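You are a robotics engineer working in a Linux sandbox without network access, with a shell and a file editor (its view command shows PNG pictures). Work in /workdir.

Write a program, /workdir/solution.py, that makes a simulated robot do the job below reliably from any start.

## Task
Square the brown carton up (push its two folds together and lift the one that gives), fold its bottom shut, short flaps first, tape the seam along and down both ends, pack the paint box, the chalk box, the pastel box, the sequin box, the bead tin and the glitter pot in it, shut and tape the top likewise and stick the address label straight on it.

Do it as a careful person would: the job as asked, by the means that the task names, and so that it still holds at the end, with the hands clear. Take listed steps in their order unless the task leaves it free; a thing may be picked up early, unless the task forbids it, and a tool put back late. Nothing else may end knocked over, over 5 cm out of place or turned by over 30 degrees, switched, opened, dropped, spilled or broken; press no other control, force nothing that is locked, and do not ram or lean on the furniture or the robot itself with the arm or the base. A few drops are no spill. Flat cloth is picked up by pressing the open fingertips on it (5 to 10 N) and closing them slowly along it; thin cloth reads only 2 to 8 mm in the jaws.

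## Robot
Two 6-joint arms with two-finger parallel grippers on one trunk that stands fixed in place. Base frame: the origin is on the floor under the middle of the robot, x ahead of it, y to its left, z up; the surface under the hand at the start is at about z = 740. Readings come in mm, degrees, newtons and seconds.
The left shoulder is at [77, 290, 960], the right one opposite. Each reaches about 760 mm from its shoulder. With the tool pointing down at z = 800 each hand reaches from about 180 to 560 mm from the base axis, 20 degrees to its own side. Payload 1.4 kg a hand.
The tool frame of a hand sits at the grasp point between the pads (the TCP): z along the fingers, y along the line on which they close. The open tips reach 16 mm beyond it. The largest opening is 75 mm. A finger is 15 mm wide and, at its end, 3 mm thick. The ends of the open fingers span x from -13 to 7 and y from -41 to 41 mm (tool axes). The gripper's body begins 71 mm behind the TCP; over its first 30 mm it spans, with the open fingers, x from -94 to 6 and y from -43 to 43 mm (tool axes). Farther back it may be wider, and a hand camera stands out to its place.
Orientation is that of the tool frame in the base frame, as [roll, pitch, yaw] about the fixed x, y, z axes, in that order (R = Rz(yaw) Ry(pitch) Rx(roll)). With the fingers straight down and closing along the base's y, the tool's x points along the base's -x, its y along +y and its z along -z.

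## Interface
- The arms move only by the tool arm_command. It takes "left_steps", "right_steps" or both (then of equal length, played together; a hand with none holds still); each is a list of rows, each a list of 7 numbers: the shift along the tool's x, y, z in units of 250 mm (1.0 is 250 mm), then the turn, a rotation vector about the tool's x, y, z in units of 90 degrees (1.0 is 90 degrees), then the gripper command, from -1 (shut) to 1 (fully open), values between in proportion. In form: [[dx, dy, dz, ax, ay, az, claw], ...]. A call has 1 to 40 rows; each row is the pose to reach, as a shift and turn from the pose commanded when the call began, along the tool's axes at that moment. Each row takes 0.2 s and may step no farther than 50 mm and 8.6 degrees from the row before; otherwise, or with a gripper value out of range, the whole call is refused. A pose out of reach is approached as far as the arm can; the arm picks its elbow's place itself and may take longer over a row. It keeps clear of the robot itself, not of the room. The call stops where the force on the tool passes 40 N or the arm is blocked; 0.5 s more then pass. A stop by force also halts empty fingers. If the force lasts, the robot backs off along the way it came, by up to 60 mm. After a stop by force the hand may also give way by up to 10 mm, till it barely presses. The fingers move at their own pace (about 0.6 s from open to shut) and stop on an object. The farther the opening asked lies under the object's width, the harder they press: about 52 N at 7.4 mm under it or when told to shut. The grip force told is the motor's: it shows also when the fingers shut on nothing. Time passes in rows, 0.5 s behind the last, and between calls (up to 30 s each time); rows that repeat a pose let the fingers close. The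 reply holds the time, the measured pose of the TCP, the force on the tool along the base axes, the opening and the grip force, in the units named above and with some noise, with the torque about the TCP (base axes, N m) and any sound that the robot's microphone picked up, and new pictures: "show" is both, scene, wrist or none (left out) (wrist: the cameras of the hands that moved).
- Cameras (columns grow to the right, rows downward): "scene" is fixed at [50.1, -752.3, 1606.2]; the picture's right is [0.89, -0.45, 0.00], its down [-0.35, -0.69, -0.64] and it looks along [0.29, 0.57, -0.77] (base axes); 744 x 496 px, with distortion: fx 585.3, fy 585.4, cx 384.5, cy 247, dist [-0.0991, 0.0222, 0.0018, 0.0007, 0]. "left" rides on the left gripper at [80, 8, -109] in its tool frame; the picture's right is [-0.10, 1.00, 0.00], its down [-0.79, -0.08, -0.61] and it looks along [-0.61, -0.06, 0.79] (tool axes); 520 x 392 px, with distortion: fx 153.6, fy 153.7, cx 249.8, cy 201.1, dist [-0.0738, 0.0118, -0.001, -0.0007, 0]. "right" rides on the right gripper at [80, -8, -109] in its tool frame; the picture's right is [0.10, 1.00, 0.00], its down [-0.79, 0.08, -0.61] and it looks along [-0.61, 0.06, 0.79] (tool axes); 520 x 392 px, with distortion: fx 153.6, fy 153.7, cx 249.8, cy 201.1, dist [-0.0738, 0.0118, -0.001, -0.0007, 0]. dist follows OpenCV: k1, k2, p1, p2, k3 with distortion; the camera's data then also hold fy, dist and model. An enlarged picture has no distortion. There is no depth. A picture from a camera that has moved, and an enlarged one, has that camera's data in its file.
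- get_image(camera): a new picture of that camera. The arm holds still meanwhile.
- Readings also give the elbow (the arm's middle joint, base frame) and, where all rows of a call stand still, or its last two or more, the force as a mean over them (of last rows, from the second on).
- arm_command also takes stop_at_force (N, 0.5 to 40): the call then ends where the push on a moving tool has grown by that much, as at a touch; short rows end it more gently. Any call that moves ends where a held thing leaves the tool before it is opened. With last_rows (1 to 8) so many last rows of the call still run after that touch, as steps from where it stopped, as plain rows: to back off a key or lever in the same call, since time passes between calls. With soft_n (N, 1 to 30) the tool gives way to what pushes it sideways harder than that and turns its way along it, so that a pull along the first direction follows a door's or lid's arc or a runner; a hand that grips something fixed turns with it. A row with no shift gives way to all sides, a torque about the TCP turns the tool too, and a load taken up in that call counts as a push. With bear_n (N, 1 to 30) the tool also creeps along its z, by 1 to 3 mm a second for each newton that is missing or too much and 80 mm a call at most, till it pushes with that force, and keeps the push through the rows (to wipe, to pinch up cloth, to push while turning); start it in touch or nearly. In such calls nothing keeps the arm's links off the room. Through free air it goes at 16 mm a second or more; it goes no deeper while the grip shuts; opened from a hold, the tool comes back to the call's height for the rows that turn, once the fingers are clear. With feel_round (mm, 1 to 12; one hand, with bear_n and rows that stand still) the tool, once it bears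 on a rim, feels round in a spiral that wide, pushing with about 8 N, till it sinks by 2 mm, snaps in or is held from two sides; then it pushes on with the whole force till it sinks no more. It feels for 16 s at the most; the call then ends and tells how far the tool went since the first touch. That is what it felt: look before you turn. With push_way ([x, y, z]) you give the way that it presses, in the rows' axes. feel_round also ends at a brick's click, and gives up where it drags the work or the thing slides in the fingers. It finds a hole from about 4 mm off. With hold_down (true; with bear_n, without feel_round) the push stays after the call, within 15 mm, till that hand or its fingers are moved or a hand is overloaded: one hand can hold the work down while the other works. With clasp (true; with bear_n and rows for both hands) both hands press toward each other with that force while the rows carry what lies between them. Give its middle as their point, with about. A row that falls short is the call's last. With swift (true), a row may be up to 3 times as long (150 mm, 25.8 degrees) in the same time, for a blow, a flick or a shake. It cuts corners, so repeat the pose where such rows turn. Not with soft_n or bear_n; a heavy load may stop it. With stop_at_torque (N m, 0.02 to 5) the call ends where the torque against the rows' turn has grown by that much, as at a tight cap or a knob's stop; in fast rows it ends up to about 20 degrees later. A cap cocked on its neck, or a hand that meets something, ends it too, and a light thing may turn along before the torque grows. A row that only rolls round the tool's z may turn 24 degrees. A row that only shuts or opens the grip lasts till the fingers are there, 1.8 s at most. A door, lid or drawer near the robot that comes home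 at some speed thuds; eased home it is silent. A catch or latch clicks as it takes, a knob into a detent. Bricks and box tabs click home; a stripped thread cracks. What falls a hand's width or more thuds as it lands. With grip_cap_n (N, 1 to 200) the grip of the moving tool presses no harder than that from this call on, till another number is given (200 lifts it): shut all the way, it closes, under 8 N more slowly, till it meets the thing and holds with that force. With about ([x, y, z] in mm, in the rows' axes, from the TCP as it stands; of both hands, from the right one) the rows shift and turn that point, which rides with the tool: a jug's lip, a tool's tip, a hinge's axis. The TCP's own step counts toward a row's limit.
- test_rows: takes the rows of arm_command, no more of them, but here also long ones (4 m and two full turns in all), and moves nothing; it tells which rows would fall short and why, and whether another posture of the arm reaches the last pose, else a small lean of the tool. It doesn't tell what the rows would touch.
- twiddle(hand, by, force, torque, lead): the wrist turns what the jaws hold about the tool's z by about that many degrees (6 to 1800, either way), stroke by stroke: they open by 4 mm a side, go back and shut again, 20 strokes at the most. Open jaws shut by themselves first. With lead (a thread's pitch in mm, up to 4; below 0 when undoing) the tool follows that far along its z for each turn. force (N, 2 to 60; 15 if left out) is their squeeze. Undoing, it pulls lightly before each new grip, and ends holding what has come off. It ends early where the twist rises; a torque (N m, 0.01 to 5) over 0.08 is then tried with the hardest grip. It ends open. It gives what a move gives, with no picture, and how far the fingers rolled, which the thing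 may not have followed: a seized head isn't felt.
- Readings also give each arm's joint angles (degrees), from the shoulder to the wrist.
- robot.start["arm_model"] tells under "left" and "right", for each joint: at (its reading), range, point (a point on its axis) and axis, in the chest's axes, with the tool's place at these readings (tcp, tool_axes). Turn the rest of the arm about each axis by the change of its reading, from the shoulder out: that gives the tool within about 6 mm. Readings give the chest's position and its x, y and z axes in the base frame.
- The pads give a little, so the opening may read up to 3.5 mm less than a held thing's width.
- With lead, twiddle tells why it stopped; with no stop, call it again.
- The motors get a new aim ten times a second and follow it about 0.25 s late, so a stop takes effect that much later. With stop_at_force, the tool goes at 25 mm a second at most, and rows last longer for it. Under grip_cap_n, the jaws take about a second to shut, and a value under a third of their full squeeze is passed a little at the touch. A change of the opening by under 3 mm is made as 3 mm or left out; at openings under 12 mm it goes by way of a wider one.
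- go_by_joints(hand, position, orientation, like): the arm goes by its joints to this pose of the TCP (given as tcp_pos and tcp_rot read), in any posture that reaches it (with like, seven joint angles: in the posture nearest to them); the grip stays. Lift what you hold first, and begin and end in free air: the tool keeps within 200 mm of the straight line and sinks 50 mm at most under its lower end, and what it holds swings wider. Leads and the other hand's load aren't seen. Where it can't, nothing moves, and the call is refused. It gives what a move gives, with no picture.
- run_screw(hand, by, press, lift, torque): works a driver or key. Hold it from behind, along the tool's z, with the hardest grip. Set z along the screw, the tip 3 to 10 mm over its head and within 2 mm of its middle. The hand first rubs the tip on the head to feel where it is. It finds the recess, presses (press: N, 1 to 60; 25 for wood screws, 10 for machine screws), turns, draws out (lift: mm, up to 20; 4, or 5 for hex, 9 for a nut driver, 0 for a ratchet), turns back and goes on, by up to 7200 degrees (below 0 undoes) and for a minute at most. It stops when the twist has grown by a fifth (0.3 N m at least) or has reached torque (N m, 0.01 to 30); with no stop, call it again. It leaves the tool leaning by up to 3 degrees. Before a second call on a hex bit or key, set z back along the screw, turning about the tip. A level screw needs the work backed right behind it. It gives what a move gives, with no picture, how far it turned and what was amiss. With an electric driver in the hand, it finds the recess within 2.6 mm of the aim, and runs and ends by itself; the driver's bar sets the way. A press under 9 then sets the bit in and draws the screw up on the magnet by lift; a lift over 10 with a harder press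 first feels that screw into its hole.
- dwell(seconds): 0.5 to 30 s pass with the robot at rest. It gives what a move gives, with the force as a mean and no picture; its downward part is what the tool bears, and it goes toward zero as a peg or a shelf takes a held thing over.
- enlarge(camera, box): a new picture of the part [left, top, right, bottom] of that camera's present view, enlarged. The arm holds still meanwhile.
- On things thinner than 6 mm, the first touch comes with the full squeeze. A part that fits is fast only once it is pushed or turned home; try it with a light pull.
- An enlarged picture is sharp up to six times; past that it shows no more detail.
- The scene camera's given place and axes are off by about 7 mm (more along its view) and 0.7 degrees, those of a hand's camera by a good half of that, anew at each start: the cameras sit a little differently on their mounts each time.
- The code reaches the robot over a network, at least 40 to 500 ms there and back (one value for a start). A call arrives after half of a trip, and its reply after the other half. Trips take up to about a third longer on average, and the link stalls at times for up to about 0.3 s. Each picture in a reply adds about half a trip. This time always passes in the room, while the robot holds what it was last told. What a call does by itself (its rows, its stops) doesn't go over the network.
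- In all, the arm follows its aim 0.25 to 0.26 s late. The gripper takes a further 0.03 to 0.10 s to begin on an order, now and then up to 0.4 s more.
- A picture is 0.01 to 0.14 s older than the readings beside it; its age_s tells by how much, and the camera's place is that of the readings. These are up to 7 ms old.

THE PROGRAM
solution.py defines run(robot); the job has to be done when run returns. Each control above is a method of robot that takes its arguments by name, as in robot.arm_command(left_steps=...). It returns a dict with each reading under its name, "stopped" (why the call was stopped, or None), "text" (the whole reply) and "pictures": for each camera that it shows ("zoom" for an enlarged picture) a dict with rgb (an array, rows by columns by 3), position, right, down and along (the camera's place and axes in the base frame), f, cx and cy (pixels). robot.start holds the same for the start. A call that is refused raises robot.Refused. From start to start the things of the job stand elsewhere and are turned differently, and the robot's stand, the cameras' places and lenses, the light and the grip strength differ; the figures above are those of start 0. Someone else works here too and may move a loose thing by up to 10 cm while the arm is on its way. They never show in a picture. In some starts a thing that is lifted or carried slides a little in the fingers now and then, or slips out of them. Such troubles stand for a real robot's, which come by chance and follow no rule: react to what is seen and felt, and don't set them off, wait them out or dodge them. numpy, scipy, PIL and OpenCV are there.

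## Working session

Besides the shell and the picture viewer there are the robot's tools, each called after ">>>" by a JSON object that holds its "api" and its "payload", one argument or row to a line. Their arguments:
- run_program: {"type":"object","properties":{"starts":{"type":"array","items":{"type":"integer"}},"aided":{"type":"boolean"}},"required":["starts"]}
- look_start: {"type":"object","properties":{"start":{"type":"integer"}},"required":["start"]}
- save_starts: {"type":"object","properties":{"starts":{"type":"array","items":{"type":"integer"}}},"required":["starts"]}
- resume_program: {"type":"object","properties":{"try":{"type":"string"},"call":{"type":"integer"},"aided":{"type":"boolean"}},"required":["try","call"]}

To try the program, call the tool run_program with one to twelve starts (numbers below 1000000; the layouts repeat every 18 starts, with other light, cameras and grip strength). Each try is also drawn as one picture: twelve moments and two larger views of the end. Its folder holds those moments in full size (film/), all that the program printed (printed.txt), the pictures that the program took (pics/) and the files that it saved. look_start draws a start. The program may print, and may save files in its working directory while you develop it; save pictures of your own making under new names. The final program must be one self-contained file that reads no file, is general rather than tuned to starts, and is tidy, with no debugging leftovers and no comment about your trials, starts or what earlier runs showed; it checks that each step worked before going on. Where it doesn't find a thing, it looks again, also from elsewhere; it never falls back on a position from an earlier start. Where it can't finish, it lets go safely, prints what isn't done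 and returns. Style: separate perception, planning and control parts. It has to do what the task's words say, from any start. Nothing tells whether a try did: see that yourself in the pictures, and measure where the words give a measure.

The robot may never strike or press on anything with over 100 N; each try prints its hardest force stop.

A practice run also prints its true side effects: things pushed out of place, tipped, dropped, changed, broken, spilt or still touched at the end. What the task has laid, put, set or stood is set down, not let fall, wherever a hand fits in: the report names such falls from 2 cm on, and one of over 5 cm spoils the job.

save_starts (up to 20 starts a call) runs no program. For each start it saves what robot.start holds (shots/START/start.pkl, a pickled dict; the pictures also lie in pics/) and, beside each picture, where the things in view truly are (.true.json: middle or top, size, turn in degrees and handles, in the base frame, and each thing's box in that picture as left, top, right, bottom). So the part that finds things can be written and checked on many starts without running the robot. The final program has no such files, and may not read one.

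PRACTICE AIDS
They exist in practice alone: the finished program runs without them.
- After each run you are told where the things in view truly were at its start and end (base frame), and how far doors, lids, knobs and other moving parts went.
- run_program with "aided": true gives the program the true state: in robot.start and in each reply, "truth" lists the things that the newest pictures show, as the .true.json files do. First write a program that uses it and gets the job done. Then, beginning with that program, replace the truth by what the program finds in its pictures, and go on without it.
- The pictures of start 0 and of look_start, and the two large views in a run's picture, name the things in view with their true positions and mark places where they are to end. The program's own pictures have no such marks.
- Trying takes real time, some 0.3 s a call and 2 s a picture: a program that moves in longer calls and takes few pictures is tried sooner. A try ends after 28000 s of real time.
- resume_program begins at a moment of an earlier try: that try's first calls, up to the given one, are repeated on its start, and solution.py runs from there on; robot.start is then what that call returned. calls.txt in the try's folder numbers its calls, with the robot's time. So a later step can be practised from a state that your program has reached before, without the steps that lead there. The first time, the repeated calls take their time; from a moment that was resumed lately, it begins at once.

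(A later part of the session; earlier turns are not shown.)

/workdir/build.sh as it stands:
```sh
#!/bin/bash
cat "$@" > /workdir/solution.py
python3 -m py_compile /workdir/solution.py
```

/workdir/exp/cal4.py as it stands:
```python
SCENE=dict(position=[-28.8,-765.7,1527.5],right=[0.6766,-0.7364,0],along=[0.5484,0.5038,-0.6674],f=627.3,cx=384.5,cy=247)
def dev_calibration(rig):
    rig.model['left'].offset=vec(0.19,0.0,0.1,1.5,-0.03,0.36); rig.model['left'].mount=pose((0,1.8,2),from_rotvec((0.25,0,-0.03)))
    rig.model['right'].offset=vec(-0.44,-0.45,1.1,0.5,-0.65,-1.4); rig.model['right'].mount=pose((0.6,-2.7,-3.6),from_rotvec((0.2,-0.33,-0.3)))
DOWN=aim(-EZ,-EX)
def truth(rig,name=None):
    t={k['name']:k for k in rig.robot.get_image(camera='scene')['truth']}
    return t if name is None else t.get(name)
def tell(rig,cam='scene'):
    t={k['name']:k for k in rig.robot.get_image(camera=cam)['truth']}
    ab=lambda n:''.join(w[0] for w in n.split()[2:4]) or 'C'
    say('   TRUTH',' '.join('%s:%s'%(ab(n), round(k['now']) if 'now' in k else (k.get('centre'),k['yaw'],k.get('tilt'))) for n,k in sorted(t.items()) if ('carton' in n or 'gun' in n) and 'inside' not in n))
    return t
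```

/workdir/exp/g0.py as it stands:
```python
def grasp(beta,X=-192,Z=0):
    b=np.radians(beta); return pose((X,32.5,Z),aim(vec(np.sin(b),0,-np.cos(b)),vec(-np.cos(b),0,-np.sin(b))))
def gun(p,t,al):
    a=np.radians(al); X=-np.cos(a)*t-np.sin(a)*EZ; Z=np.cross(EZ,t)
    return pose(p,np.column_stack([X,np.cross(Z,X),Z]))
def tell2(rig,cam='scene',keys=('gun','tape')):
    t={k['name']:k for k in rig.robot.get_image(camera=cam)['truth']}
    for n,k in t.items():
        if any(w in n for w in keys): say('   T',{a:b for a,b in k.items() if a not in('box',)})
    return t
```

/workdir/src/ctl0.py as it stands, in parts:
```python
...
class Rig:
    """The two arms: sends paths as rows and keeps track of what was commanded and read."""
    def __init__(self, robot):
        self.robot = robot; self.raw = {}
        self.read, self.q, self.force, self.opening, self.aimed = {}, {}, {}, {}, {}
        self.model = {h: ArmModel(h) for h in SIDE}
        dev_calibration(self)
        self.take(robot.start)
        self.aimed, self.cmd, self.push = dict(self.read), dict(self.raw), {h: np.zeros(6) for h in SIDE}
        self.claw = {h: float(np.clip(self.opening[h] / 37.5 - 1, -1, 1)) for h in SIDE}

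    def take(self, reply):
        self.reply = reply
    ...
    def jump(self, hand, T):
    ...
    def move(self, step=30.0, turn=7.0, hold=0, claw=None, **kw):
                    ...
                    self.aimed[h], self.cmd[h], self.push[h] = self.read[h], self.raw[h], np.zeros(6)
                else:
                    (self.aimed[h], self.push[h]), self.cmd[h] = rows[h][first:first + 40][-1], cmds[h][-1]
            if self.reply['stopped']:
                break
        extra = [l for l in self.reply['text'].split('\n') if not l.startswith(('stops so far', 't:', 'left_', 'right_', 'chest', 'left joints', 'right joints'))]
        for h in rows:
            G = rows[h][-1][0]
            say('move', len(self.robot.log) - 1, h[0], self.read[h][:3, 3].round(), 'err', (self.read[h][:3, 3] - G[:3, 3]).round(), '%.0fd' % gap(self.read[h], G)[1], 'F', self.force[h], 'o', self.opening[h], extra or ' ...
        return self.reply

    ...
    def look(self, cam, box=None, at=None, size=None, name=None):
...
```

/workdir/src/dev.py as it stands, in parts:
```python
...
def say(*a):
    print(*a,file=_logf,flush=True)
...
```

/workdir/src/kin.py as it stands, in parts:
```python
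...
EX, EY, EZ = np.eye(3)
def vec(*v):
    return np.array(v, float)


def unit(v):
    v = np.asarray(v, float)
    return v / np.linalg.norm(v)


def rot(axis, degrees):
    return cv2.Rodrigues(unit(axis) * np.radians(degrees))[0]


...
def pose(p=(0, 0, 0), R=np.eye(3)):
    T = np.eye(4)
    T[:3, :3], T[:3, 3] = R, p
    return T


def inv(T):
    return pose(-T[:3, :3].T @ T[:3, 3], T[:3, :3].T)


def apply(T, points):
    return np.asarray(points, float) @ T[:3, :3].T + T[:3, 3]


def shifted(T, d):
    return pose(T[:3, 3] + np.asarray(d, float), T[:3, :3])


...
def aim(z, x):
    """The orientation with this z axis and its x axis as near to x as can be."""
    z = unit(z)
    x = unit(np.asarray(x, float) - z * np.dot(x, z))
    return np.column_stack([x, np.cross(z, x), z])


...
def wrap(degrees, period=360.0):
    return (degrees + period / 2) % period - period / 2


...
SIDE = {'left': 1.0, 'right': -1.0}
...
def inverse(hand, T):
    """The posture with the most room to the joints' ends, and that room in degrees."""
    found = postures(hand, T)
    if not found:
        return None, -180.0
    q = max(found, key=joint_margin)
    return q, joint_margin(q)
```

View /workdir/tmp/a.png

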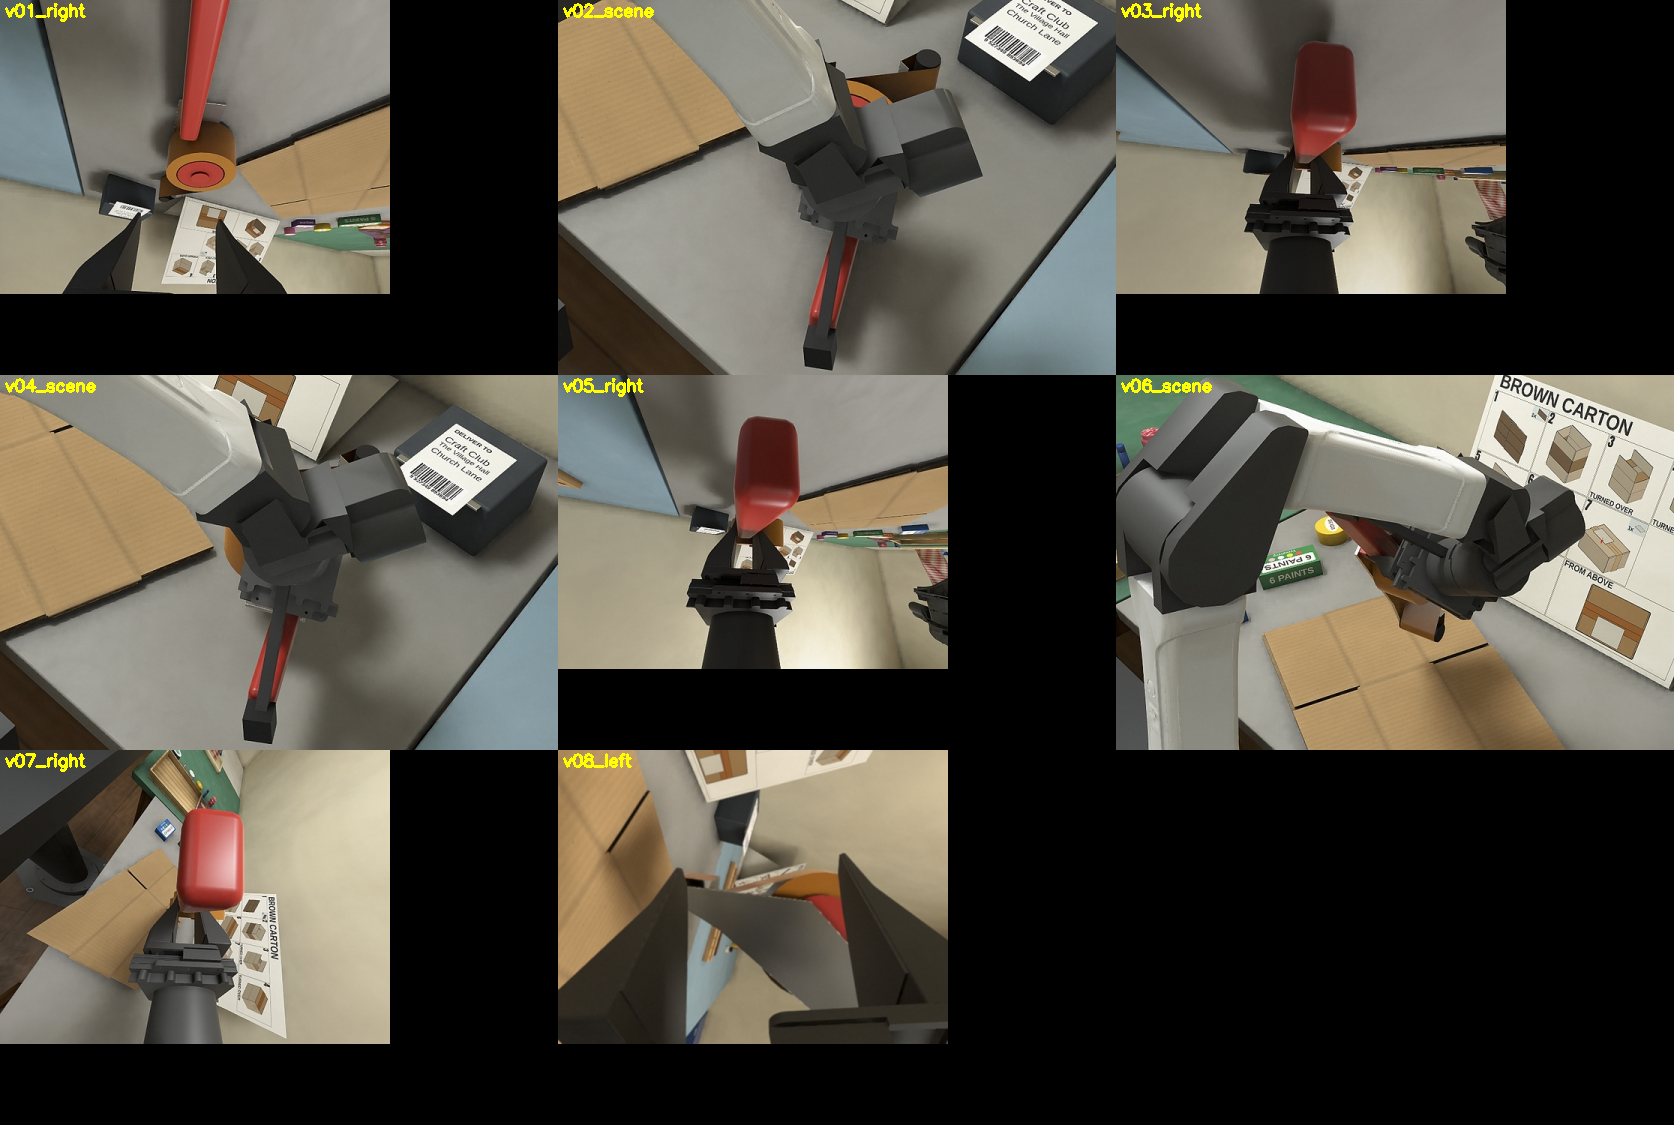

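```bash
cd /workdir; cat >> exp/g0.py <<'E'
def held(P,H,F=(0,0,0),at=(0,0,0),w=4.3):
    T=P@H; F=np.asarray(F,float); W=vec(0,0,w)
    return T,np.r_[F+W,(np.cross(apply(P,at)-T[:3,3],F)+np.cross(apply(P,(-110,42,-4))-T[:3,3],W))/1000]
def where(rig,H,t=None):
    P=rig.read['right']@inv(H); s='   roller %s'%P[:3,3]
    t=tell2(rig,keys=('tape s','strip','piece')) if t is None else t
    g=t.get('red tape gun'); say(s,'alpha %.0f'%np.degrees(np.arctan2(-P[2,0],P[2,1])),'centre err',g and inv(P)[:3,:3]@(vec(*g['centre'])-apply(P,(-141.5,50.5,0))), 'handle',g and 'handles' in g and apply(inv(P),g['handles'][0]),[n for n in t if 'tape' in n and 'gun' not in n and 'measure' not in n],'carton',t.get('brown carton',{}).get('centre'))
E
cat > exp/e7.py <<'E'
def experiment(robot):
    rig=Rig(robot); H=grasp(40,-195,-2); rig.claw['right']=-1
    t=-rot(EZ,15)@EX; c=vec(410,-160,762)
    R=aim(vec(0.3,-0.8,-0.9),vec(-1,0,0))
    Lp=lambda z:pose(vec(420,-20,z)-R[:,2]*16,R)
    rig.jump('left',Lp(830))
    rig.move(left=[Lp(760),(Lp(749),-EZ*10)],step=15,claw=-1)
    g=lambda s,z,al,f=0:held(gun(c+t*s+EZ*z,t,al),H,-EZ*f)
    rig.move(right=g(-70,20,55),step=10,hold=2); where(rig,H)
    rig.move(right=[g(-70,0,55),g(-70,0,55,5)],step=3,hold=3); where(rig,H)
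    rig.look('left')
    for s in (-40,-10,20,50):
        rig.move(right=g(s,0,55,5),step=5,hold=1); where(rig,H)
    rig.look('left'); rig.look('scene',at=c,size=400)
    rig.move(right=g(55,25,55),step=5,hold=1); where(rig,H)
    rig.look('left'); rig.look('scene',at=c,size=400)
    rig.move(right=g(75,50,55),step=5,hold=1); where(rig,H)
    rig.look('left'); rig.look('scene',at=c,size=400)
E
./b exp/g0.py exp/e7.py; cat runs/011_start4/calls.txt | tail -7
```

```text
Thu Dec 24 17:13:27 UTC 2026
14 22.3 s get_image
15 28.0 s arm_command
16 28.2 s get_image
17 28.4 s enlarge
18 28.6 s enlarge
19 30.4 s go_by_joints
20 30.5 s enlarge
```

>>> {"api": "resume_program", "payload": {
  "try": "011_start4",
  "call": 15,
  "aided": true
}}

```text
start 4: the program ran to its end; ended at 56 s after 25 calls; force stops 0; side effects: order carton left is still touched; order gun is still touched; picture: runs/012_start4/film.png
truly, at the start (base frame, mm): brown carton middle [441.0, -61.0, 742.0], turned -110.0 degrees; paint box middle [465.0, 187.0, 754.0], turned 158.0 degrees; brown carton inside top [400.0, -45.0, 828.0], turned -110.0 degrees; chalk box middle [345.0, 187.0, 751.0], turned -102.0 degrees; pastel box middle [447.0, 299.0, 750.0], turned -51.0 degrees; sequin box middle [589.0, 113.0, 752.0], turned 129.0 degrees; bead tin middle [569.0, 216.0, 752.0], turned -116.0 degrees; glitter pot middle [677.0, 190.0, 756.0], turned 167.0 degrees; address label middle [681.0, -525.0, 815.0], turned -95.0 degrees; wooden gift tray middle [350.0, 480.0, 755.0], turned -90.0 degrees; round tape measure middle [394.0, 658.0, 752.0], turned 90.0 degrees; brown carton back bottom flap middle [294.0, -187.0, 752.0], turned to 0.0 degrees (shut 90.0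, open 0.0); ribbon roll middle [220.0, 658.0, 753.0], turned 90.0 degrees; needle case middle [451.0, 658.0, 763.0], turned 90.0 degrees; brown carton right bottom flap middle [285.0, -221.0, 745.0], turned to -0.0 degrees (shut 90.0, open 0.0); brown carton back wall middle [382.0, -220.0, 752.0], turned to 178.0 degrees (shut 90.0, open 0.0)
truly, at the end (base frame, mm): brown carton middle [441.0, -61.0, 742.0], turned -110.0 degrees; paint box middle [465.0, 187.0, 754.0], turned 158.0 degrees; brown carton inside top [400.0, -45.0, 828.0], turned -110.0 degrees; chalk box middle [345.0, 187.0, 751.0], turned -102.0 degrees; pastel box middle [447.0, 299.0, 750.0], turned -51.0 degrees; sequin box middle [589.0, 113.0, 752.0], turned 129.0 degrees; bead tin middle [569.0, 216.0, 752.0], turned -116.0 degrees; glitter pot middle [677.0, 190.0, 756.0], turned 167.0 degrees; address label middle [681.0, -525.0, 815.0], turned -95.0 degrees; brown carton left wall middle [454.0, -28.0, 749.0], turned to 2.0 degrees (shut 90.0, open 0.0); brown carton left bottom flap middle [369.0, 4.0, 748.0], turned to 0.0 degrees (shut 90.0, open 0.0); red tape gun middle [301.0, -176.0, 981.0], turned 27.0 degrees; brown carton front bottom flap middle [353.0, -28.0, 742.0], turned to 0.0 degrees (shut 90.0, open 0.0); brown carton left top flap middle [538.0, -59.0, 749.0], turned to 0.0 degrees (shut 90.0, open 0.0); brown carton front top flap middle [529.0, -93.0, 742.0], turned to -0.0 degrees (shut 90.0, open 0.0); brown carton back wall middle [382.0, -220.0, 752.0], turned to 178.0 degrees (shut 90.0, open 0.0)
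truly, parts that move: brown carton back bottom flap turns from 90 (shut) to 0 (open) degrees: 0 at the start, 0 to 0 on the way, 0 at the end; brown carton right bottom flap turns from 90 (shut) to 0 (open) degrees: -0 at the start, -0 to -0 on the way, -0 at the end; brown carton back wall turns from 90 (shut) to 0 (open) degrees: 178 at the start, 178 to 178 on the way, 178 at the end; brown carton right top flap turns from 90 (shut) to 0 (open) degrees: -0 at the start, -0 to -0 on the way, -0 at the end; brown carton right wall turns from 90 (shut) to 0 (open) degrees: 2 at the start, 2 to 2 on the way, 2 at the end; brown carton back top flap turns from 90 (shut) to 0 (open) degrees: 0 at the start, 0 to 0 on the way, 0 at the end; brown carton left wall turns from 90 (shut) to 0 (open) degrees: 2 at the start, 2 to 2 on the way, 2 at the end; brown carton left bottom flap turns from 90 (shut) to 0 (open) degrees: 0 at the start, 0 to 0 on the way, 0 at the end
```

```bash
cd /workdir; ./show 3 0.75
```

```text
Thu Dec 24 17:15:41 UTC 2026
move 2 l [410.  -4. 759.] err [-6.  6. -1.] 2d F [-0.8  0.8 12.7] o 0.0 
move 3 r [ 399. -156.  985.] err [ 4.  6. 25.] 6d F [-0.1 -0.6 -2. ] o 21.8 
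   roller [ 494.6 -124.5  815.3] alpha 50 centre err [-7.6  7.8 -6.5] handle [-242.5   39.7    1.7] [] carton [441.0, -61.0, 742.0]
move 5 r [ 392. -157.  939.] err [-2.  5. -1.] 2d F [-2.4  0.7 -4.2] o 21.8 
   roller [ 468.8 -139.   757.9] alpha 57 centre err [-8.7  8.3 -7. ] handle [-243.2   40.3    0.8] [] carton [441.0, -61.0, 742.0]
move 8 r [ 365. -164.  937.] err [-0.  6. -4.] 2d F [ 1.8 -1.  -5.2] o 21.8 
   roller [ 441.4 -146.5  755.1] alpha 57 centre err [-8.4  8.3 -7.8] handle [-242.8   39.9   -0.1] [] carton [441.0, -61.0, 742.0]
move 10 r [ 337. -173.  935.] err [-0.  5. -5.] 2d F [ 1.  -0.1 -4.1] o 21.8 
   roller [ 413.9 -155.2  754. ] alpha 57 centre err [-7.6  8.3 -7.2] handle [-242.1   40.5    0.4] [] carton [441.0, -61.0, 742.0]
move 12 r [ 308. -181.  935.] err [-0.  4. -6.] 1d F [ 0.9 -0.1 -4.5] o 21.8 
   roller [ 387.2 -162.6  754.5] alpha 56 centre err [-7.7  8.1 -7.2] handle [-242.3   39.9    0.8] [] carton [441.0, -61.0, 742.0]
move 14 r [ 278. -189.  935.] err [-1.  4. -6.] 1d F [ 0.   1.2 -3.8] o 21.8 
   roller [ 357.6 -169.8  754.6] alpha 56 centre err [-7.2  8.7 -6.3] handle [-241.9   40.6    1. ] [] carton [441.0, -61.0, 742.0]
move 18 r [ 277. -188.  976.] err [ 3.  6. 10.] 5d F [ 1.4 -0.9 -3.7] o 21.8 
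   roller [ 369.2 -155.1  804.2] alpha 51 centre err [-7.2  7.  -7. ] handle [-241.6   39.1    1.5] [] carton [441.0, -61.0, 742.0]
move 22 r [ 255. -196. 1000.] err [ 1.  4. 10.] 5d F [-0.3  0.8 -4.7] o 21.8 
   roller [ 348.  -161.5  828.6] alpha 51 centre err [-7.4  7.9 -7.4] handle [-242.    38.7    1.4] [] carton [441.0, -61.0, 742.0]
```

View /workdir/tmp/a.png

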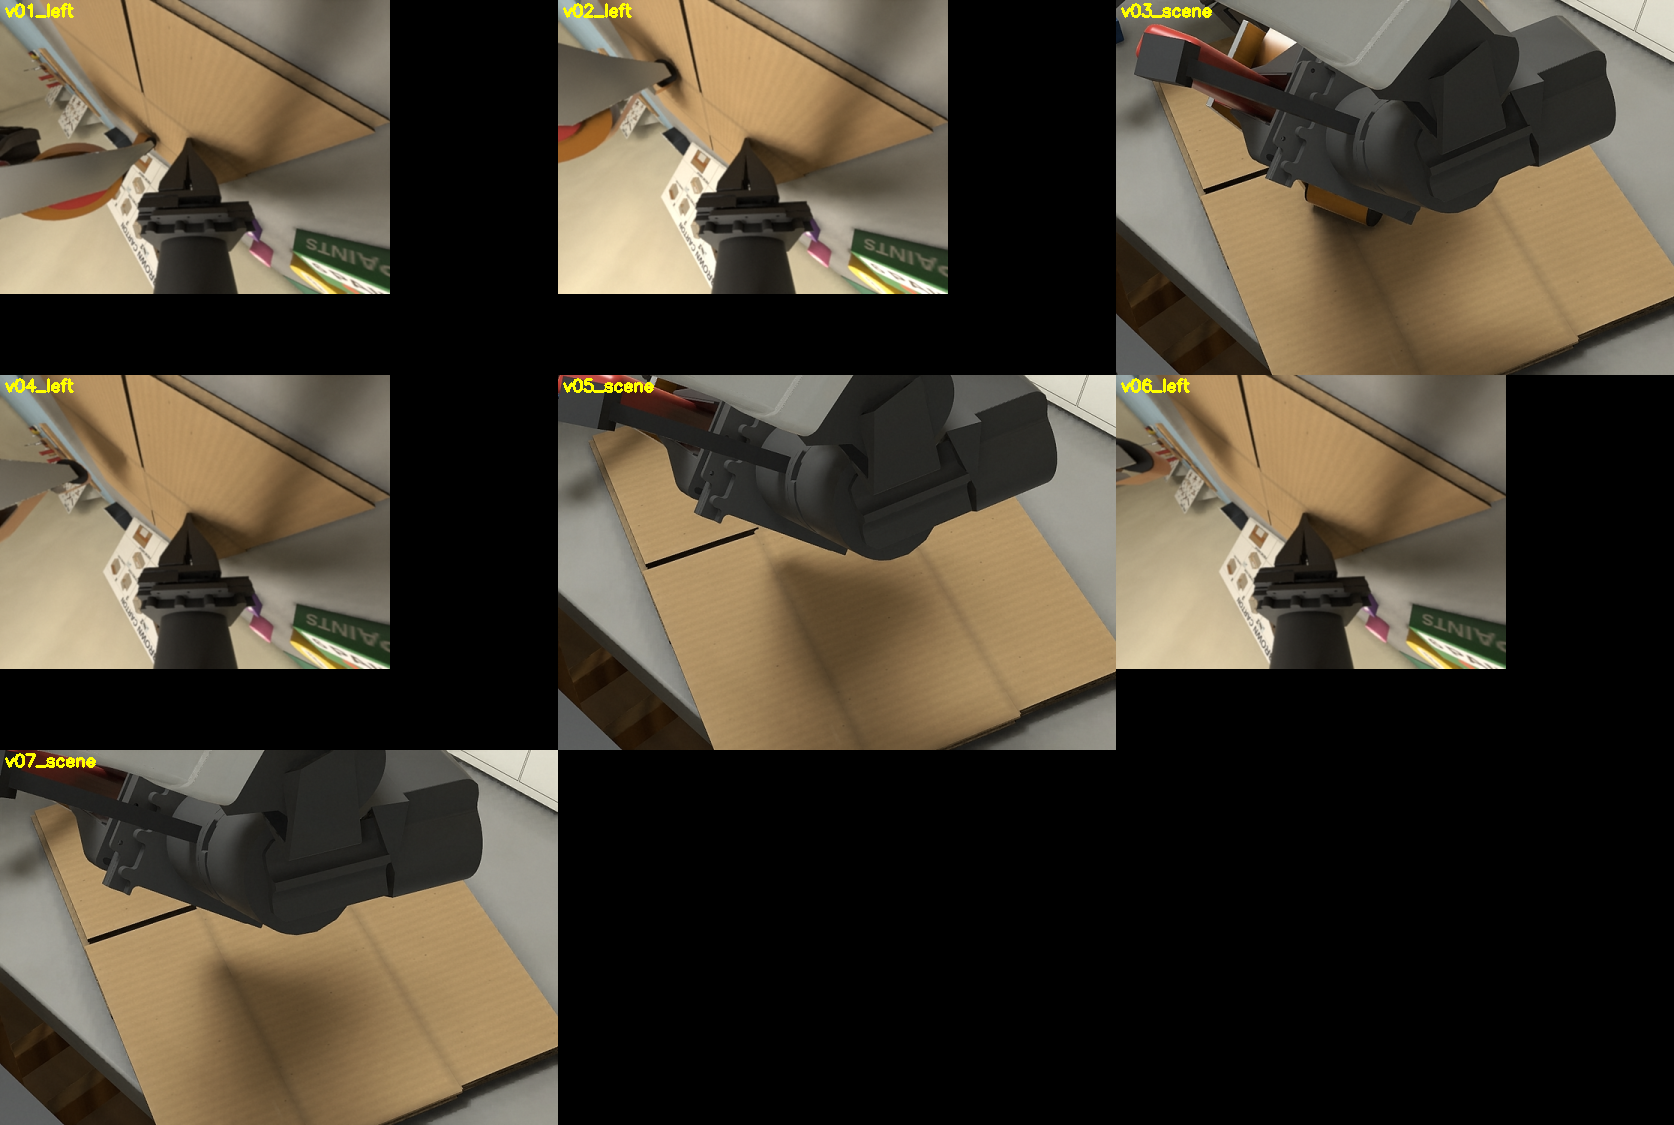

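```bash
cd /workdir; sed -n '1,3p;14,19p' runs/012_start4/calls.txt; tail -2 runs/012_start4/calls.txt
cat > src/dev.py <<'E'
import pickle, traceback, base64, zlib, copy
np.set_printoptions(precision=1,suppress=True,linewidth=170)
_logf=open('dev.txt','w')
def say(*a):
    print(*a,file=_logf,flush=True)
RESUME=None
class Rec:
    """dev only: records all calls."""
    def __init__(self, robot):
        self.robot=robot; self.start=robot.start; self.Refused=robot.Refused; self.log=[('start',{},self.strip(robot.start))]; self.states={}; self.rig=None
        self.base=RESUME[0] if RESUME else 0
    def n(self): return self.base+len(self.log)-1
    def strip(self,r):
        d={k:v for k,v in r.items() if k not in('pictures',)}
        d['pictures']={c:{k:v for k,v in p.items() if k!='rgb'} for c,p in (r.get('pictures') or {}).items()}
        return d
    def snap(self):
        if self.rig: self.states[self.n()]=copy.deepcopy({k:getattr(self.rig,k) for k in ('aimed','cmd','push','claw','read','raw','q','force','opening','memo')})
    def attach(self,rig):
        self.rig=rig; rig.memo={}
        if RESUME: rig.__dict__.update(pickle.loads(zlib.decompress(base64.b64decode(RESUME[1]))))
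    def __getattr__(self,name):
        f=getattr(self.robot,name)
        def g(**kw):
            self.snap(); r=f(**kw); self.log.append((name,kw,self.strip(r))); return r
        return g
    def save(self):
        self.snap(); pickle.dump(self.log,open('log.pkl','wb')); pickle.dump(self.states,open('states.pkl','wb'))
def run(robot):
    robot=Rec(robot)
    try: experiment(robot)
    except Exception: say(traceback.format_exc()); print('EXC',traceback.format_exc()[-400:])
    finally: robot.save()
def look_pose(hand,eye,target,roll=0):
    s=SIDE[hand]
    along=unit(np.array(target,float)-eye)
    best=None
    for r in range(-180,180,15):
        Rc=aim(along,rot(along,r)@np.cross(along,vec(0.01,0,1)))
        Ct=aim(vec(-0.61,-0.06*s,0.79),vec(-0.1*s,1,0))
        T=pose(eye,Rc)@inv(pose((80,8*s,-109),Ct))
        q,m=inverse(hand,T)
        sc=min(m,15)-abs(wrap(r-roll))*0.05
        if best is None or sc>best[0]: best=(sc,T,m)
    return best[1],best[2]
E
python3 - <<'E'
s=open('/workdir/src/ctl0.py').read()
s=s.replace("""        self.claw = {h: float(np.clip(self.opening[h] / 37.5 - 1, -1, 1)) for h in SIDE}
""","""        self.claw = {h: float(np.clip(self.opening[h] / 37.5 - 1, -1, 1)) for h in SIDE}
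        robot.attach(self)
""").replace("len(self.robot.log) - 1","self.robot.n()")
s=s.replace("""        self.take(robot.start)
""","""        if 'left_tcp_pos' in robot.start: self.take(robot.start)
        else: self.opening = dict(left=0, right=0)
""")
open('/workdir/src/ctl0.py','w').write(s)
E
cat > embed.py <<'E'
import sys,pickle,zlib,base64,glob
t,c=sys.argv[1].split(':'); d=glob.glob(f'/workdir/runs/{int(t):03d}_*')[0]
S=pickle.load(open(d+'/states.pkl','rb')); c=int(c) if c else max(S)
open('/workdir/solution.py','a').write('\nRESUME=(%d,%r)\n'%(c,base64.b64encode(zlib.compress(pickle.dumps(S[c]))).decode()))
print('resume',d.split('/')[-1],c)
E
cat > b <<'E'
#!/bin/bash
cd /workdir; ./build.sh src/kin.py src/cam0.py src/ctl0.py src/dev.py exp/cal4.py "$@"; [ -n "$R" ] && python3 embed.py $R; python3 dry.py; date
E
cat > exp/e7.py <<'E'
def experiment(robot):
    rig=Rig(robot); H=grasp(40,-195,-2); rig.claw['right']=-1
    t=-rot(EZ,15)@EX; c=vec(410,-160,762)
    g=lambda s,z,al,f=0:held(gun(c+t*s+EZ*z,t,al),H,-EZ*f,w=3.5)
    rig.jump('right',g(-70,70,55)[0])
    R=aim(vec(0.3,-0.8,-0.9),vec(-1,0,0))
    Lp=lambda z:pose(vec(420,-20,z)-R[:,2]*16,R)
    rig.jump('left',Lp(830))
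    rig.move(left=[Lp(760),(Lp(749),-EZ*10)],step=15,claw=-1)
    rig.move(right=g(-70,20,55),step=10,hold=2); where(rig,H)
    for f in (0,4,8):
        rig.move(right=g(-70,-10,55,f),step=3,hold=3); where(rig,H)
    rig.look('left')
    for s in (-40,-10,20,50):
        rig.move(right=g(s,-10,55,8),step=5,hold=1); where(rig,H)
    rig.look('left'); rig.look('scene',at=c,size=400)
    rig.move(right=g(55,15,55),step=5,hold=1); where(rig,H)
    rig.look('left'); rig.look('scene',at=c,size=400)
    rig.move(right=g(75,40,55),step=5,hold=1); where(rig,H)
    rig.look('left'); rig.look('scene',at=c,size=400)
E
./b exp/g0.py exp/e7.py
```

```text
1 1.7 s go_by_joints
2 1.8 s enlarge
3 3.1 s arm_command
14 22.3 s get_image
15 28.0 s arm_command
16 29.6 s go_by_joints
17 32.3 s arm_command
18 34.1 s arm_command
19 34.3 s get_image
39 55.4 s enlarge
40 55.6 s enlarge
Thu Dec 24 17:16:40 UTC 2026
```

>>> {"api": "resume_program", "payload": {
  "try": "011_start4",
  "call": 15,
  "aided": true
}}

```text
start 4: the program ran to its end; ended at 62 s after 30 calls; force stops 0; side effects: order carton left is still touched; order gun is still touched; picture: runs/013_start4/film.png
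truly, at the start (base frame, mm): brown carton middle [441.0, -61.0, 742.0], turned -110.0 degrees; paint box middle [465.0, 187.0, 754.0], turned 158.0 degrees; brown carton inside top [400.0, -45.0, 828.0], turned -110.0 degrees; chalk box middle [345.0, 187.0, 751.0], turned -102.0 degrees; pastel box middle [447.0, 299.0, 750.0], turned -51.0 degrees; sequin box middle [589.0, 113.0, 752.0], turned 129.0 degrees; bead tin middle [569.0, 216.0, 752.0], turned -116.0 degrees; glitter pot middle [677.0, 190.0, 756.0], turned 167.0 degrees; address label middle [681.0, -525.0, 815.0], turned -95.0 degrees; wooden gift tray middle [350.0, 480.0, 755.0], turned -90.0 degrees; round tape measure middle [394.0, 658.0, 752.0], turned 90.0 degrees; brown carton back bottom flap middle [294.0, -187.0, 752.0], turned to 0.0 degrees (shut 90.0, open 0.0); ribbon roll middle [220.0, 658.0, 753.0], turned 90.0 degrees; needle case middle [451.0, 658.0, 763.0], turned 90.0 degrees; brown carton right bottom flap middle [285.0, -221.0, 745.0], turned to -0.0 degrees (shut 90.0, open 0.0); brown carton back wall middle [382.0, -220.0, 752.0], turned to 178.0 degrees (shut 90.0, open 0.0)
truly, at the end (base frame, mm): brown carton middle [441.0, -61.0, 742.0], turned -110.0 degrees; paint box middle [465.0, 187.0, 754.0], turned 158.0 degrees; brown carton inside top [400.0, -45.0, 828.0], turned -110.0 degrees; chalk box middle [345.0, 187.0, 751.0], turned -102.0 degrees; pastel box middle [447.0, 299.0, 750.0], turned -51.0 degrees; sequin box middle [589.0, 113.0, 752.0], turned 129.0 degrees; bead tin middle [569.0, 216.0, 752.0], turned -116.0 degrees; glitter pot middle [677.0, 190.0, 756.0], turned 167.0 degrees; address label middle [681.0, -525.0, 815.0], turned -95.0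 degrees; brown carton left wall middle [454.0, -28.0, 749.0], turned to 2.0 degrees (shut 90.0, open 0.0); brown carton left bottom flap middle [369.0, 4.0, 748.0], turned to 0.0 degrees (shut 90.0, open 0.0); red tape gun middle [299.0, -185.0, 953.0], turned 17.0 degrees; brown carton front bottom flap middle [353.0, -28.0, 742.0], turned to 0.1 degrees (shut 90.0, open 0.0); brown carton left top flap middle [538.0, -59.0, 748.0], turned to 0.2 degrees (shut 90.0, open 0.0); brown carton front top flap middle [529.0, -94.0, 742.0], turned to 0.0 degrees (shut 90.0, open 0.0); brown carton back wall middle [382.0, -220.0, 752.0], turned to 178.0 degrees (shut 90.0, open 0.0)
truly, parts that move: brown carton back bottom flap turns from 90 (shut) to 0 (open) degrees: 0 at the start, 0 to 0 on the way, 0 at the end; brown carton right bottom flap turns from 90 (shut) to 0 (open) degrees: -0 at the start, -0 to -0 on the way, -0 at the end; brown carton back wall turns from 90 (shut) to 0 (open) degrees: 178 at the start, 178 to 178 on the way, 178 at the end; brown carton left wall turns from 90 (shut) to 0 (open) degrees: 2 at the start, 2 to 2 on the way, 2 at the end; brown carton left bottom flap turns from 90 (shut) to 0 (open) degrees: 0 at the start, 0 to 0 on the way, 0 at the end; brown carton front bottom flap turns from 90 (shut) to 0 (open) degrees: 0 at the start, 0 to 0.1 on the way, 0.1 at the end; brown carton left top flap turns from 90 (shut) to 0 (open) degrees: 0 at the start, 0 to 0.2 on the way, 0.2 at the end; brown carton front top flap turns from 90 (shut) to 0 (open) degrees: 0 at the start, 0 to 0 on the way, 0 at the end
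```

```bash
cd /workdir; rm runs/013*/v0[1]*.png;  ./show 3 0.6
```

```text
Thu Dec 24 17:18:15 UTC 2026
move 3 l [410.  -4. 759.] err [-6.  6. -1.] 2d F [ 0.   1.  11.7] o 0.0 
move 4 r [ 393. -164.  958.] err [-2. -2. -2.] 1d F [ 0.2 -0.7 -2.5] o 21.8 
   roller [ 474.8 -146.2  779.1] alpha 56 centre err [-8.2  8.8 -3.8] handle [-242.8   40.1   -2.4] [] carton [441.0, -61.0, 742.0]
move 6 r [ 396. -162.  932.] err [ 1. -0.  1.] 1d F [ 0.  -0.2 -2.7] o 21.8 
   roller [ 478.4 -144.5  753. ] alpha 55 centre err [-7.2  9.  -4.4] handle [-242.7   40.    -2.5] [] carton [441.0, -61.0, 742.0]
move 8 r [ 396. -163.  929.] err [ 1. -1. -1.] 1d F [ 2.2 -1.3  1.1] o 21.8 
   roller [ 479.8 -145.   751.4] alpha 55 centre err [-8.7 10.  -4.8] handle [-242.7   40.6   -2.7] [] carton [441.0, -61.0, 742.0]
move 10 r [ 395. -163.  928.] err [ 1. -1. -2.] 1d F [-0.8 -0.3  4.8] o 21.8 
   roller [ 478.1 -145.8  749.3] alpha 55 centre err [-10.   11.3  -4.6] handle [-244.6   41.5   -2.3] [] carton [441.0, -61.0, 742.0]
move 13 r [ 368. -170.  927.] err [ 2. -0. -3.] 1d F [2.  0.8 3. ] o 21.8 
   roller [ 452.4 -152.3  749.2] alpha 55 centre err [-9.4 11.2 -5.6] handle [-243.3   41.8   -3.6] [] carton [441.0, -61.0, 742.0]
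move 15 r [ 341. -178.  927.] err [ 4. -0. -3.] 1d F [1.7 0.9 2.1] o 21.8 
   roller [ 426.  -160.2  749.5] alpha 54 centre err [-9.2 11.4 -5.3] handle [-243.8   41.6   -3.5] [] carton [441.0, -61.0, 742.0]
move 17 r [ 312. -186.  927.] err [ 4. -0. -3.] 1d F [ 1.7 -0.3  3.1] o 21.8 
   roller [ 397.1 -168.   749.9] alpha 54 centre err [-8.9 11.3 -5.1] handle [-243.6   41.5   -2.4] [] carton [441.0, -61.0, 742.0]
move 19 r [ 282. -195.  928.] err [ 3. -2. -3.] 1d F [ 2.3 -0.6  2.8] o 21.8 
   roller [ 367. -177.  750.] alpha 55 centre err [-8.9 10.9 -5.2] handle [-243.6   40.8   -2.5] [] carton [441.0, -61.0, 742.0]
move 23 r [ 272. -195.  952.] err [-2. -1. -3.] 1d F [-1.6  2.  -5.4] o 21.8 
   roller [ 352.7 -176.8  772.5] alpha 56 centre err [-7.4  8.7 -3.9] handle [-242.1   39.5   -2.5] [] carton [441.0, -61.0, 742.0]
move 27 r [ 253. -199.  976.] err [-1.  0. -4.] 1d F [-0.1  0.7 -6. ] o 21.8 
   roller [ 333.  -179.2  796.5] alpha 56 centre err [-7.5  8.6 -3.4] handle [-242.9   39.6   -2.7] [] carton [441.0, -61.0, 742.0]
```

View /workdir/tmp/a.png

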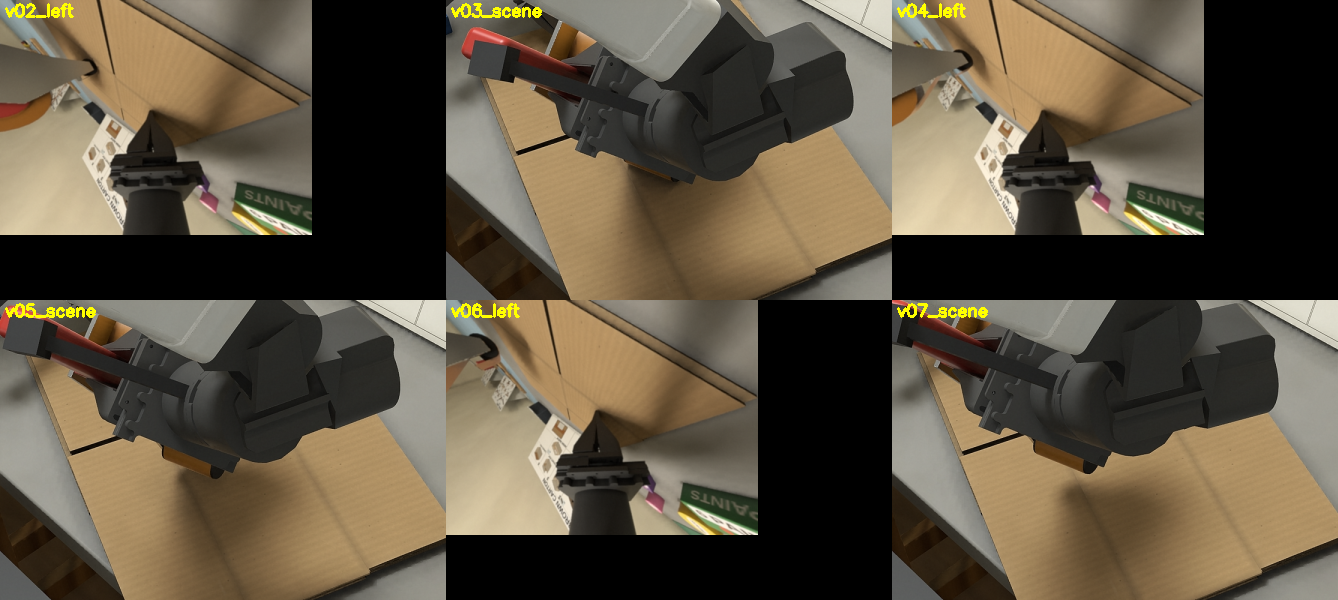

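```bash
cd /workdir; cat > exp/e8.py <<'E'
def experiment(robot):
    rig=Rig(robot); H=pose((7,-8,3))@grasp(40,-195,-2); rig.claw['right']=-1
    t=-rot(EZ,15)@EX; c=vec(420,-130,900)
    P=gun(c,t,30)
    rig.jump('right',P@H)
    P=rig.read['right']@inv(H)
    for eye in [(370,110,900),(230,20,860),(540,70,980),(300,60,790)]:
        L,m=look_pose('left',vec(*eye),c+vec(0,0,-40) if eye[2]>800 else c+vec(0,0,0)); say(m,L[:3,3])
        if m<2: continue
        rig.jump('left',L); rig.look('left',at=apply(P,(-20,10,0)),size=130)
    rig.look('scene',at=apply(P,(-20,10,0)),size=200)
    P=shifted(pose(c,rot(EZ,70)),(0,0,-30)); rig.jump('left',pose((300,300,950),DOWN))
    say(inverse('right',P@H))
    rig.jump('right',P@H);  P=rig.read['right']@inv(H)
    for eye in [(420,-20,1080),(420,110,900),(550,60,950)]:
        L,m=look_pose('left',vec(*eye),c+vec(0,0,-60)); say(m,L[:3,3])
        if m<2: continue
        rig.jump('left',L); rig.look('left',at=apply(P,(-20,10,0)),size=130)
    rig.look('scene',at=apply(P,(-20,10,0)),size=200)
E
./b exp/g0.py exp/e8.py; cat tmp/dry/dev.txt
```

```text
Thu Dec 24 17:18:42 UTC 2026
jump right None [-0.  0. -0.]
23.955739869416533 [400.3 -20.  877.2]
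jump left None [ 0.  0. -0.]
17.889061849438463 [338.2 -61.4 859. ]
jump left None [-0.  0. -0.]
14.818520083585241 [480.5 -33.4 915.9]
jump left None [-0.  0. -0.]
14.08172357290266 [364.8 -44.5 846.7]
jump left None [-0.1 -0.  -0. ]
jump left None [-0.2 -0.   0. ]
(array([-15.2,   2.4, 130.6,  42.9,  50.2, -83.7]), np.float64(34.31874762302))
jump right None [-0.1  0.  -0. ]
18.882404494246316 [418.5 -79.1 958.1]
jump left None [-0.  0. -0.]
29.26470287667013 [423.1 -21.1 866.2]
jump left None [-0. -0. -0.]
19.65248449771815 [483.  -40.6 889. ]
jump left None [-0.  0. -0.]
```

>>> {"api": "resume_program", "payload": {
  "try": "011_start4",
  "call": 15
}}

```text
start 4: the program ran to its end; ended at 45 s after 19 calls; force stops 0; side effects: order gun is still touched; picture: runs/014_start4/film.png
truly, at the start (base frame, mm): brown carton middle [441.0, -61.0, 742.0], turned -110.0 degrees; paint box middle [465.0, 187.0, 754.0], turned 158.0 degrees; brown carton inside top [400.0, -45.0, 828.0], turned -110.0 degrees; chalk box middle [345.0, 187.0, 751.0], turned -102.0 degrees; pastel box middle [447.0, 299.0, 750.0], turned -51.0 degrees; sequin box middle [589.0, 113.0, 752.0], turned 129.0 degrees; bead tin middle [569.0, 216.0, 752.0], turned -116.0 degrees; glitter pot middle [677.0, 190.0, 756.0], turned 167.0 degrees; address label middle [681.0, -525.0, 815.0], turned -95.0 degrees; wooden gift tray middle [350.0, 480.0, 755.0], turned -90.0 degrees; round tape measure middle [394.0, 658.0, 752.0], turned 90.0 degrees; brown carton back bottom flap middle [294.0, -187.0, 752.0], turned to 0.0 degrees (shut 90.0, open 0.0); ribbon roll middle [220.0, 658.0, 753.0], turned 90.0 degrees; needle case middle [451.0, 658.0, 763.0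], turned 90.0 degrees; brown carton right bottom flap middle [285.0, -221.0, 745.0], turned to -0.0 degrees (shut 90.0, open 0.0); brown carton back wall middle [382.0, -220.0, 752.0], turned to 178.0 degrees (shut 90.0, open 0.0)
truly, at the end (base frame, mm): brown carton middle [441.0, -61.0, 742.0], turned -110.0 degrees; paint box middle [465.0, 187.0, 754.0], turned 158.0 degrees; brown carton inside top [400.0, -45.0, 828.0], turned -110.0 degrees; chalk box middle [345.0, 187.0, 751.0], turned -102.0 degrees; pastel box middle [447.0, 299.0, 750.0], turned -51.0 degrees; sequin box middle [589.0, 113.0, 752.0], turned 129.0 degrees; bead tin middle [569.0, 216.0, 752.0], turned -116.0 degrees; glitter pot middle [677.0, 190.0, 756.0], turned 167.0 degrees; address label middle [681.0, -525.0, 815.0], turned -95.0 degrees; red tape gun middle [333.0, -258.0, 860.0], turned 71.0 degrees; brown carton right wall middle [369.0, -253.0, 745.0], turned to 2.0 degrees (shut 90.0, open 0.0); brown carton back wall middle [382.0, -220.0, 752.0], turned to 178.0 degrees (shut 90.0, open 0.0); brown carton left wall middle [454.0, -28.0, 749.0], turned to 2.0 degrees (shut 90.0, open 0.0); brown carton left top flap middle [538.0, -59.0, 749.0], turned to 0.0 degrees (shut 90.0, open 0.0); brown carton right bottom flap middle [285.0, -221.0, 745.0], turned to -0.0 degrees (shut 90.0, open 0.0); brown carton front top flap middle [529.0, -93.0, 742.0], turned to 0.0 degrees (shut 90.0, open 0.0)
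truly, parts that move: brown carton back bottom flap turns from 90 (shut) to 0 (open) degrees: 0 at the start, 0 to 0 on the way, 0 at the end; brown carton right bottom flap turns from 90 (shut) to 0 (open) degrees: -0 at the start, -0 to -0 on the way, -0 at the end; brown carton back wall turns from 90 (shut) to 0 (open) degrees: 178 at the start, 178 to 178 on the way, 178 at the end; brown carton left wall turns from 90 (shut) to 0 (open) degrees: 2 at the start, 2 to 2 on the way, 2 at the end; brown carton left bottom flap turns from 90 (shut) to 0 (open) degrees: 0 at the start, 0 to 0 on the way, 0 at the end; brown carton front bottom flap turns from 90 (shut) to 0 (open) degrees: 0 at the start, 0 to 0 on the way, 0 at the end; brown carton left top flap turns from 90 (shut) to 0 (open) degrees: 0 at the start, 0 to 0 on the way, 0 at the end; brown carton front top flap turns from 90 (shut) to 0 (open) degrees: 0 at the start, 0 to 0 on the way, 0 at the end
```

```bash
cd /workdir; ./show 3 1
```

```text
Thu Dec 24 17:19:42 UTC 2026
23.955739869416533 [400.3 -20.  877.2]
17.889061849438463 [338.2 -61.4 859. ]
14.818520083585241 [480.5 -33.4 915.9]
JUMP STOP stopped (left hand): the arm was blocked (arm near the other arm); the commanded pose is now the measured one
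14.08172357290266 [364.8 -44.5 846.7]
(array([-15.2,   2.4, 130.6,  42.9,  50.2, -83.7]), np.float64(34.31874762302))
18.882404494246316 [418.5 -79.1 958.1]
29.26470287667013 [423.1 -21.1 866.2]
19.65248449771815 [483.  -40.6 889. ]
```

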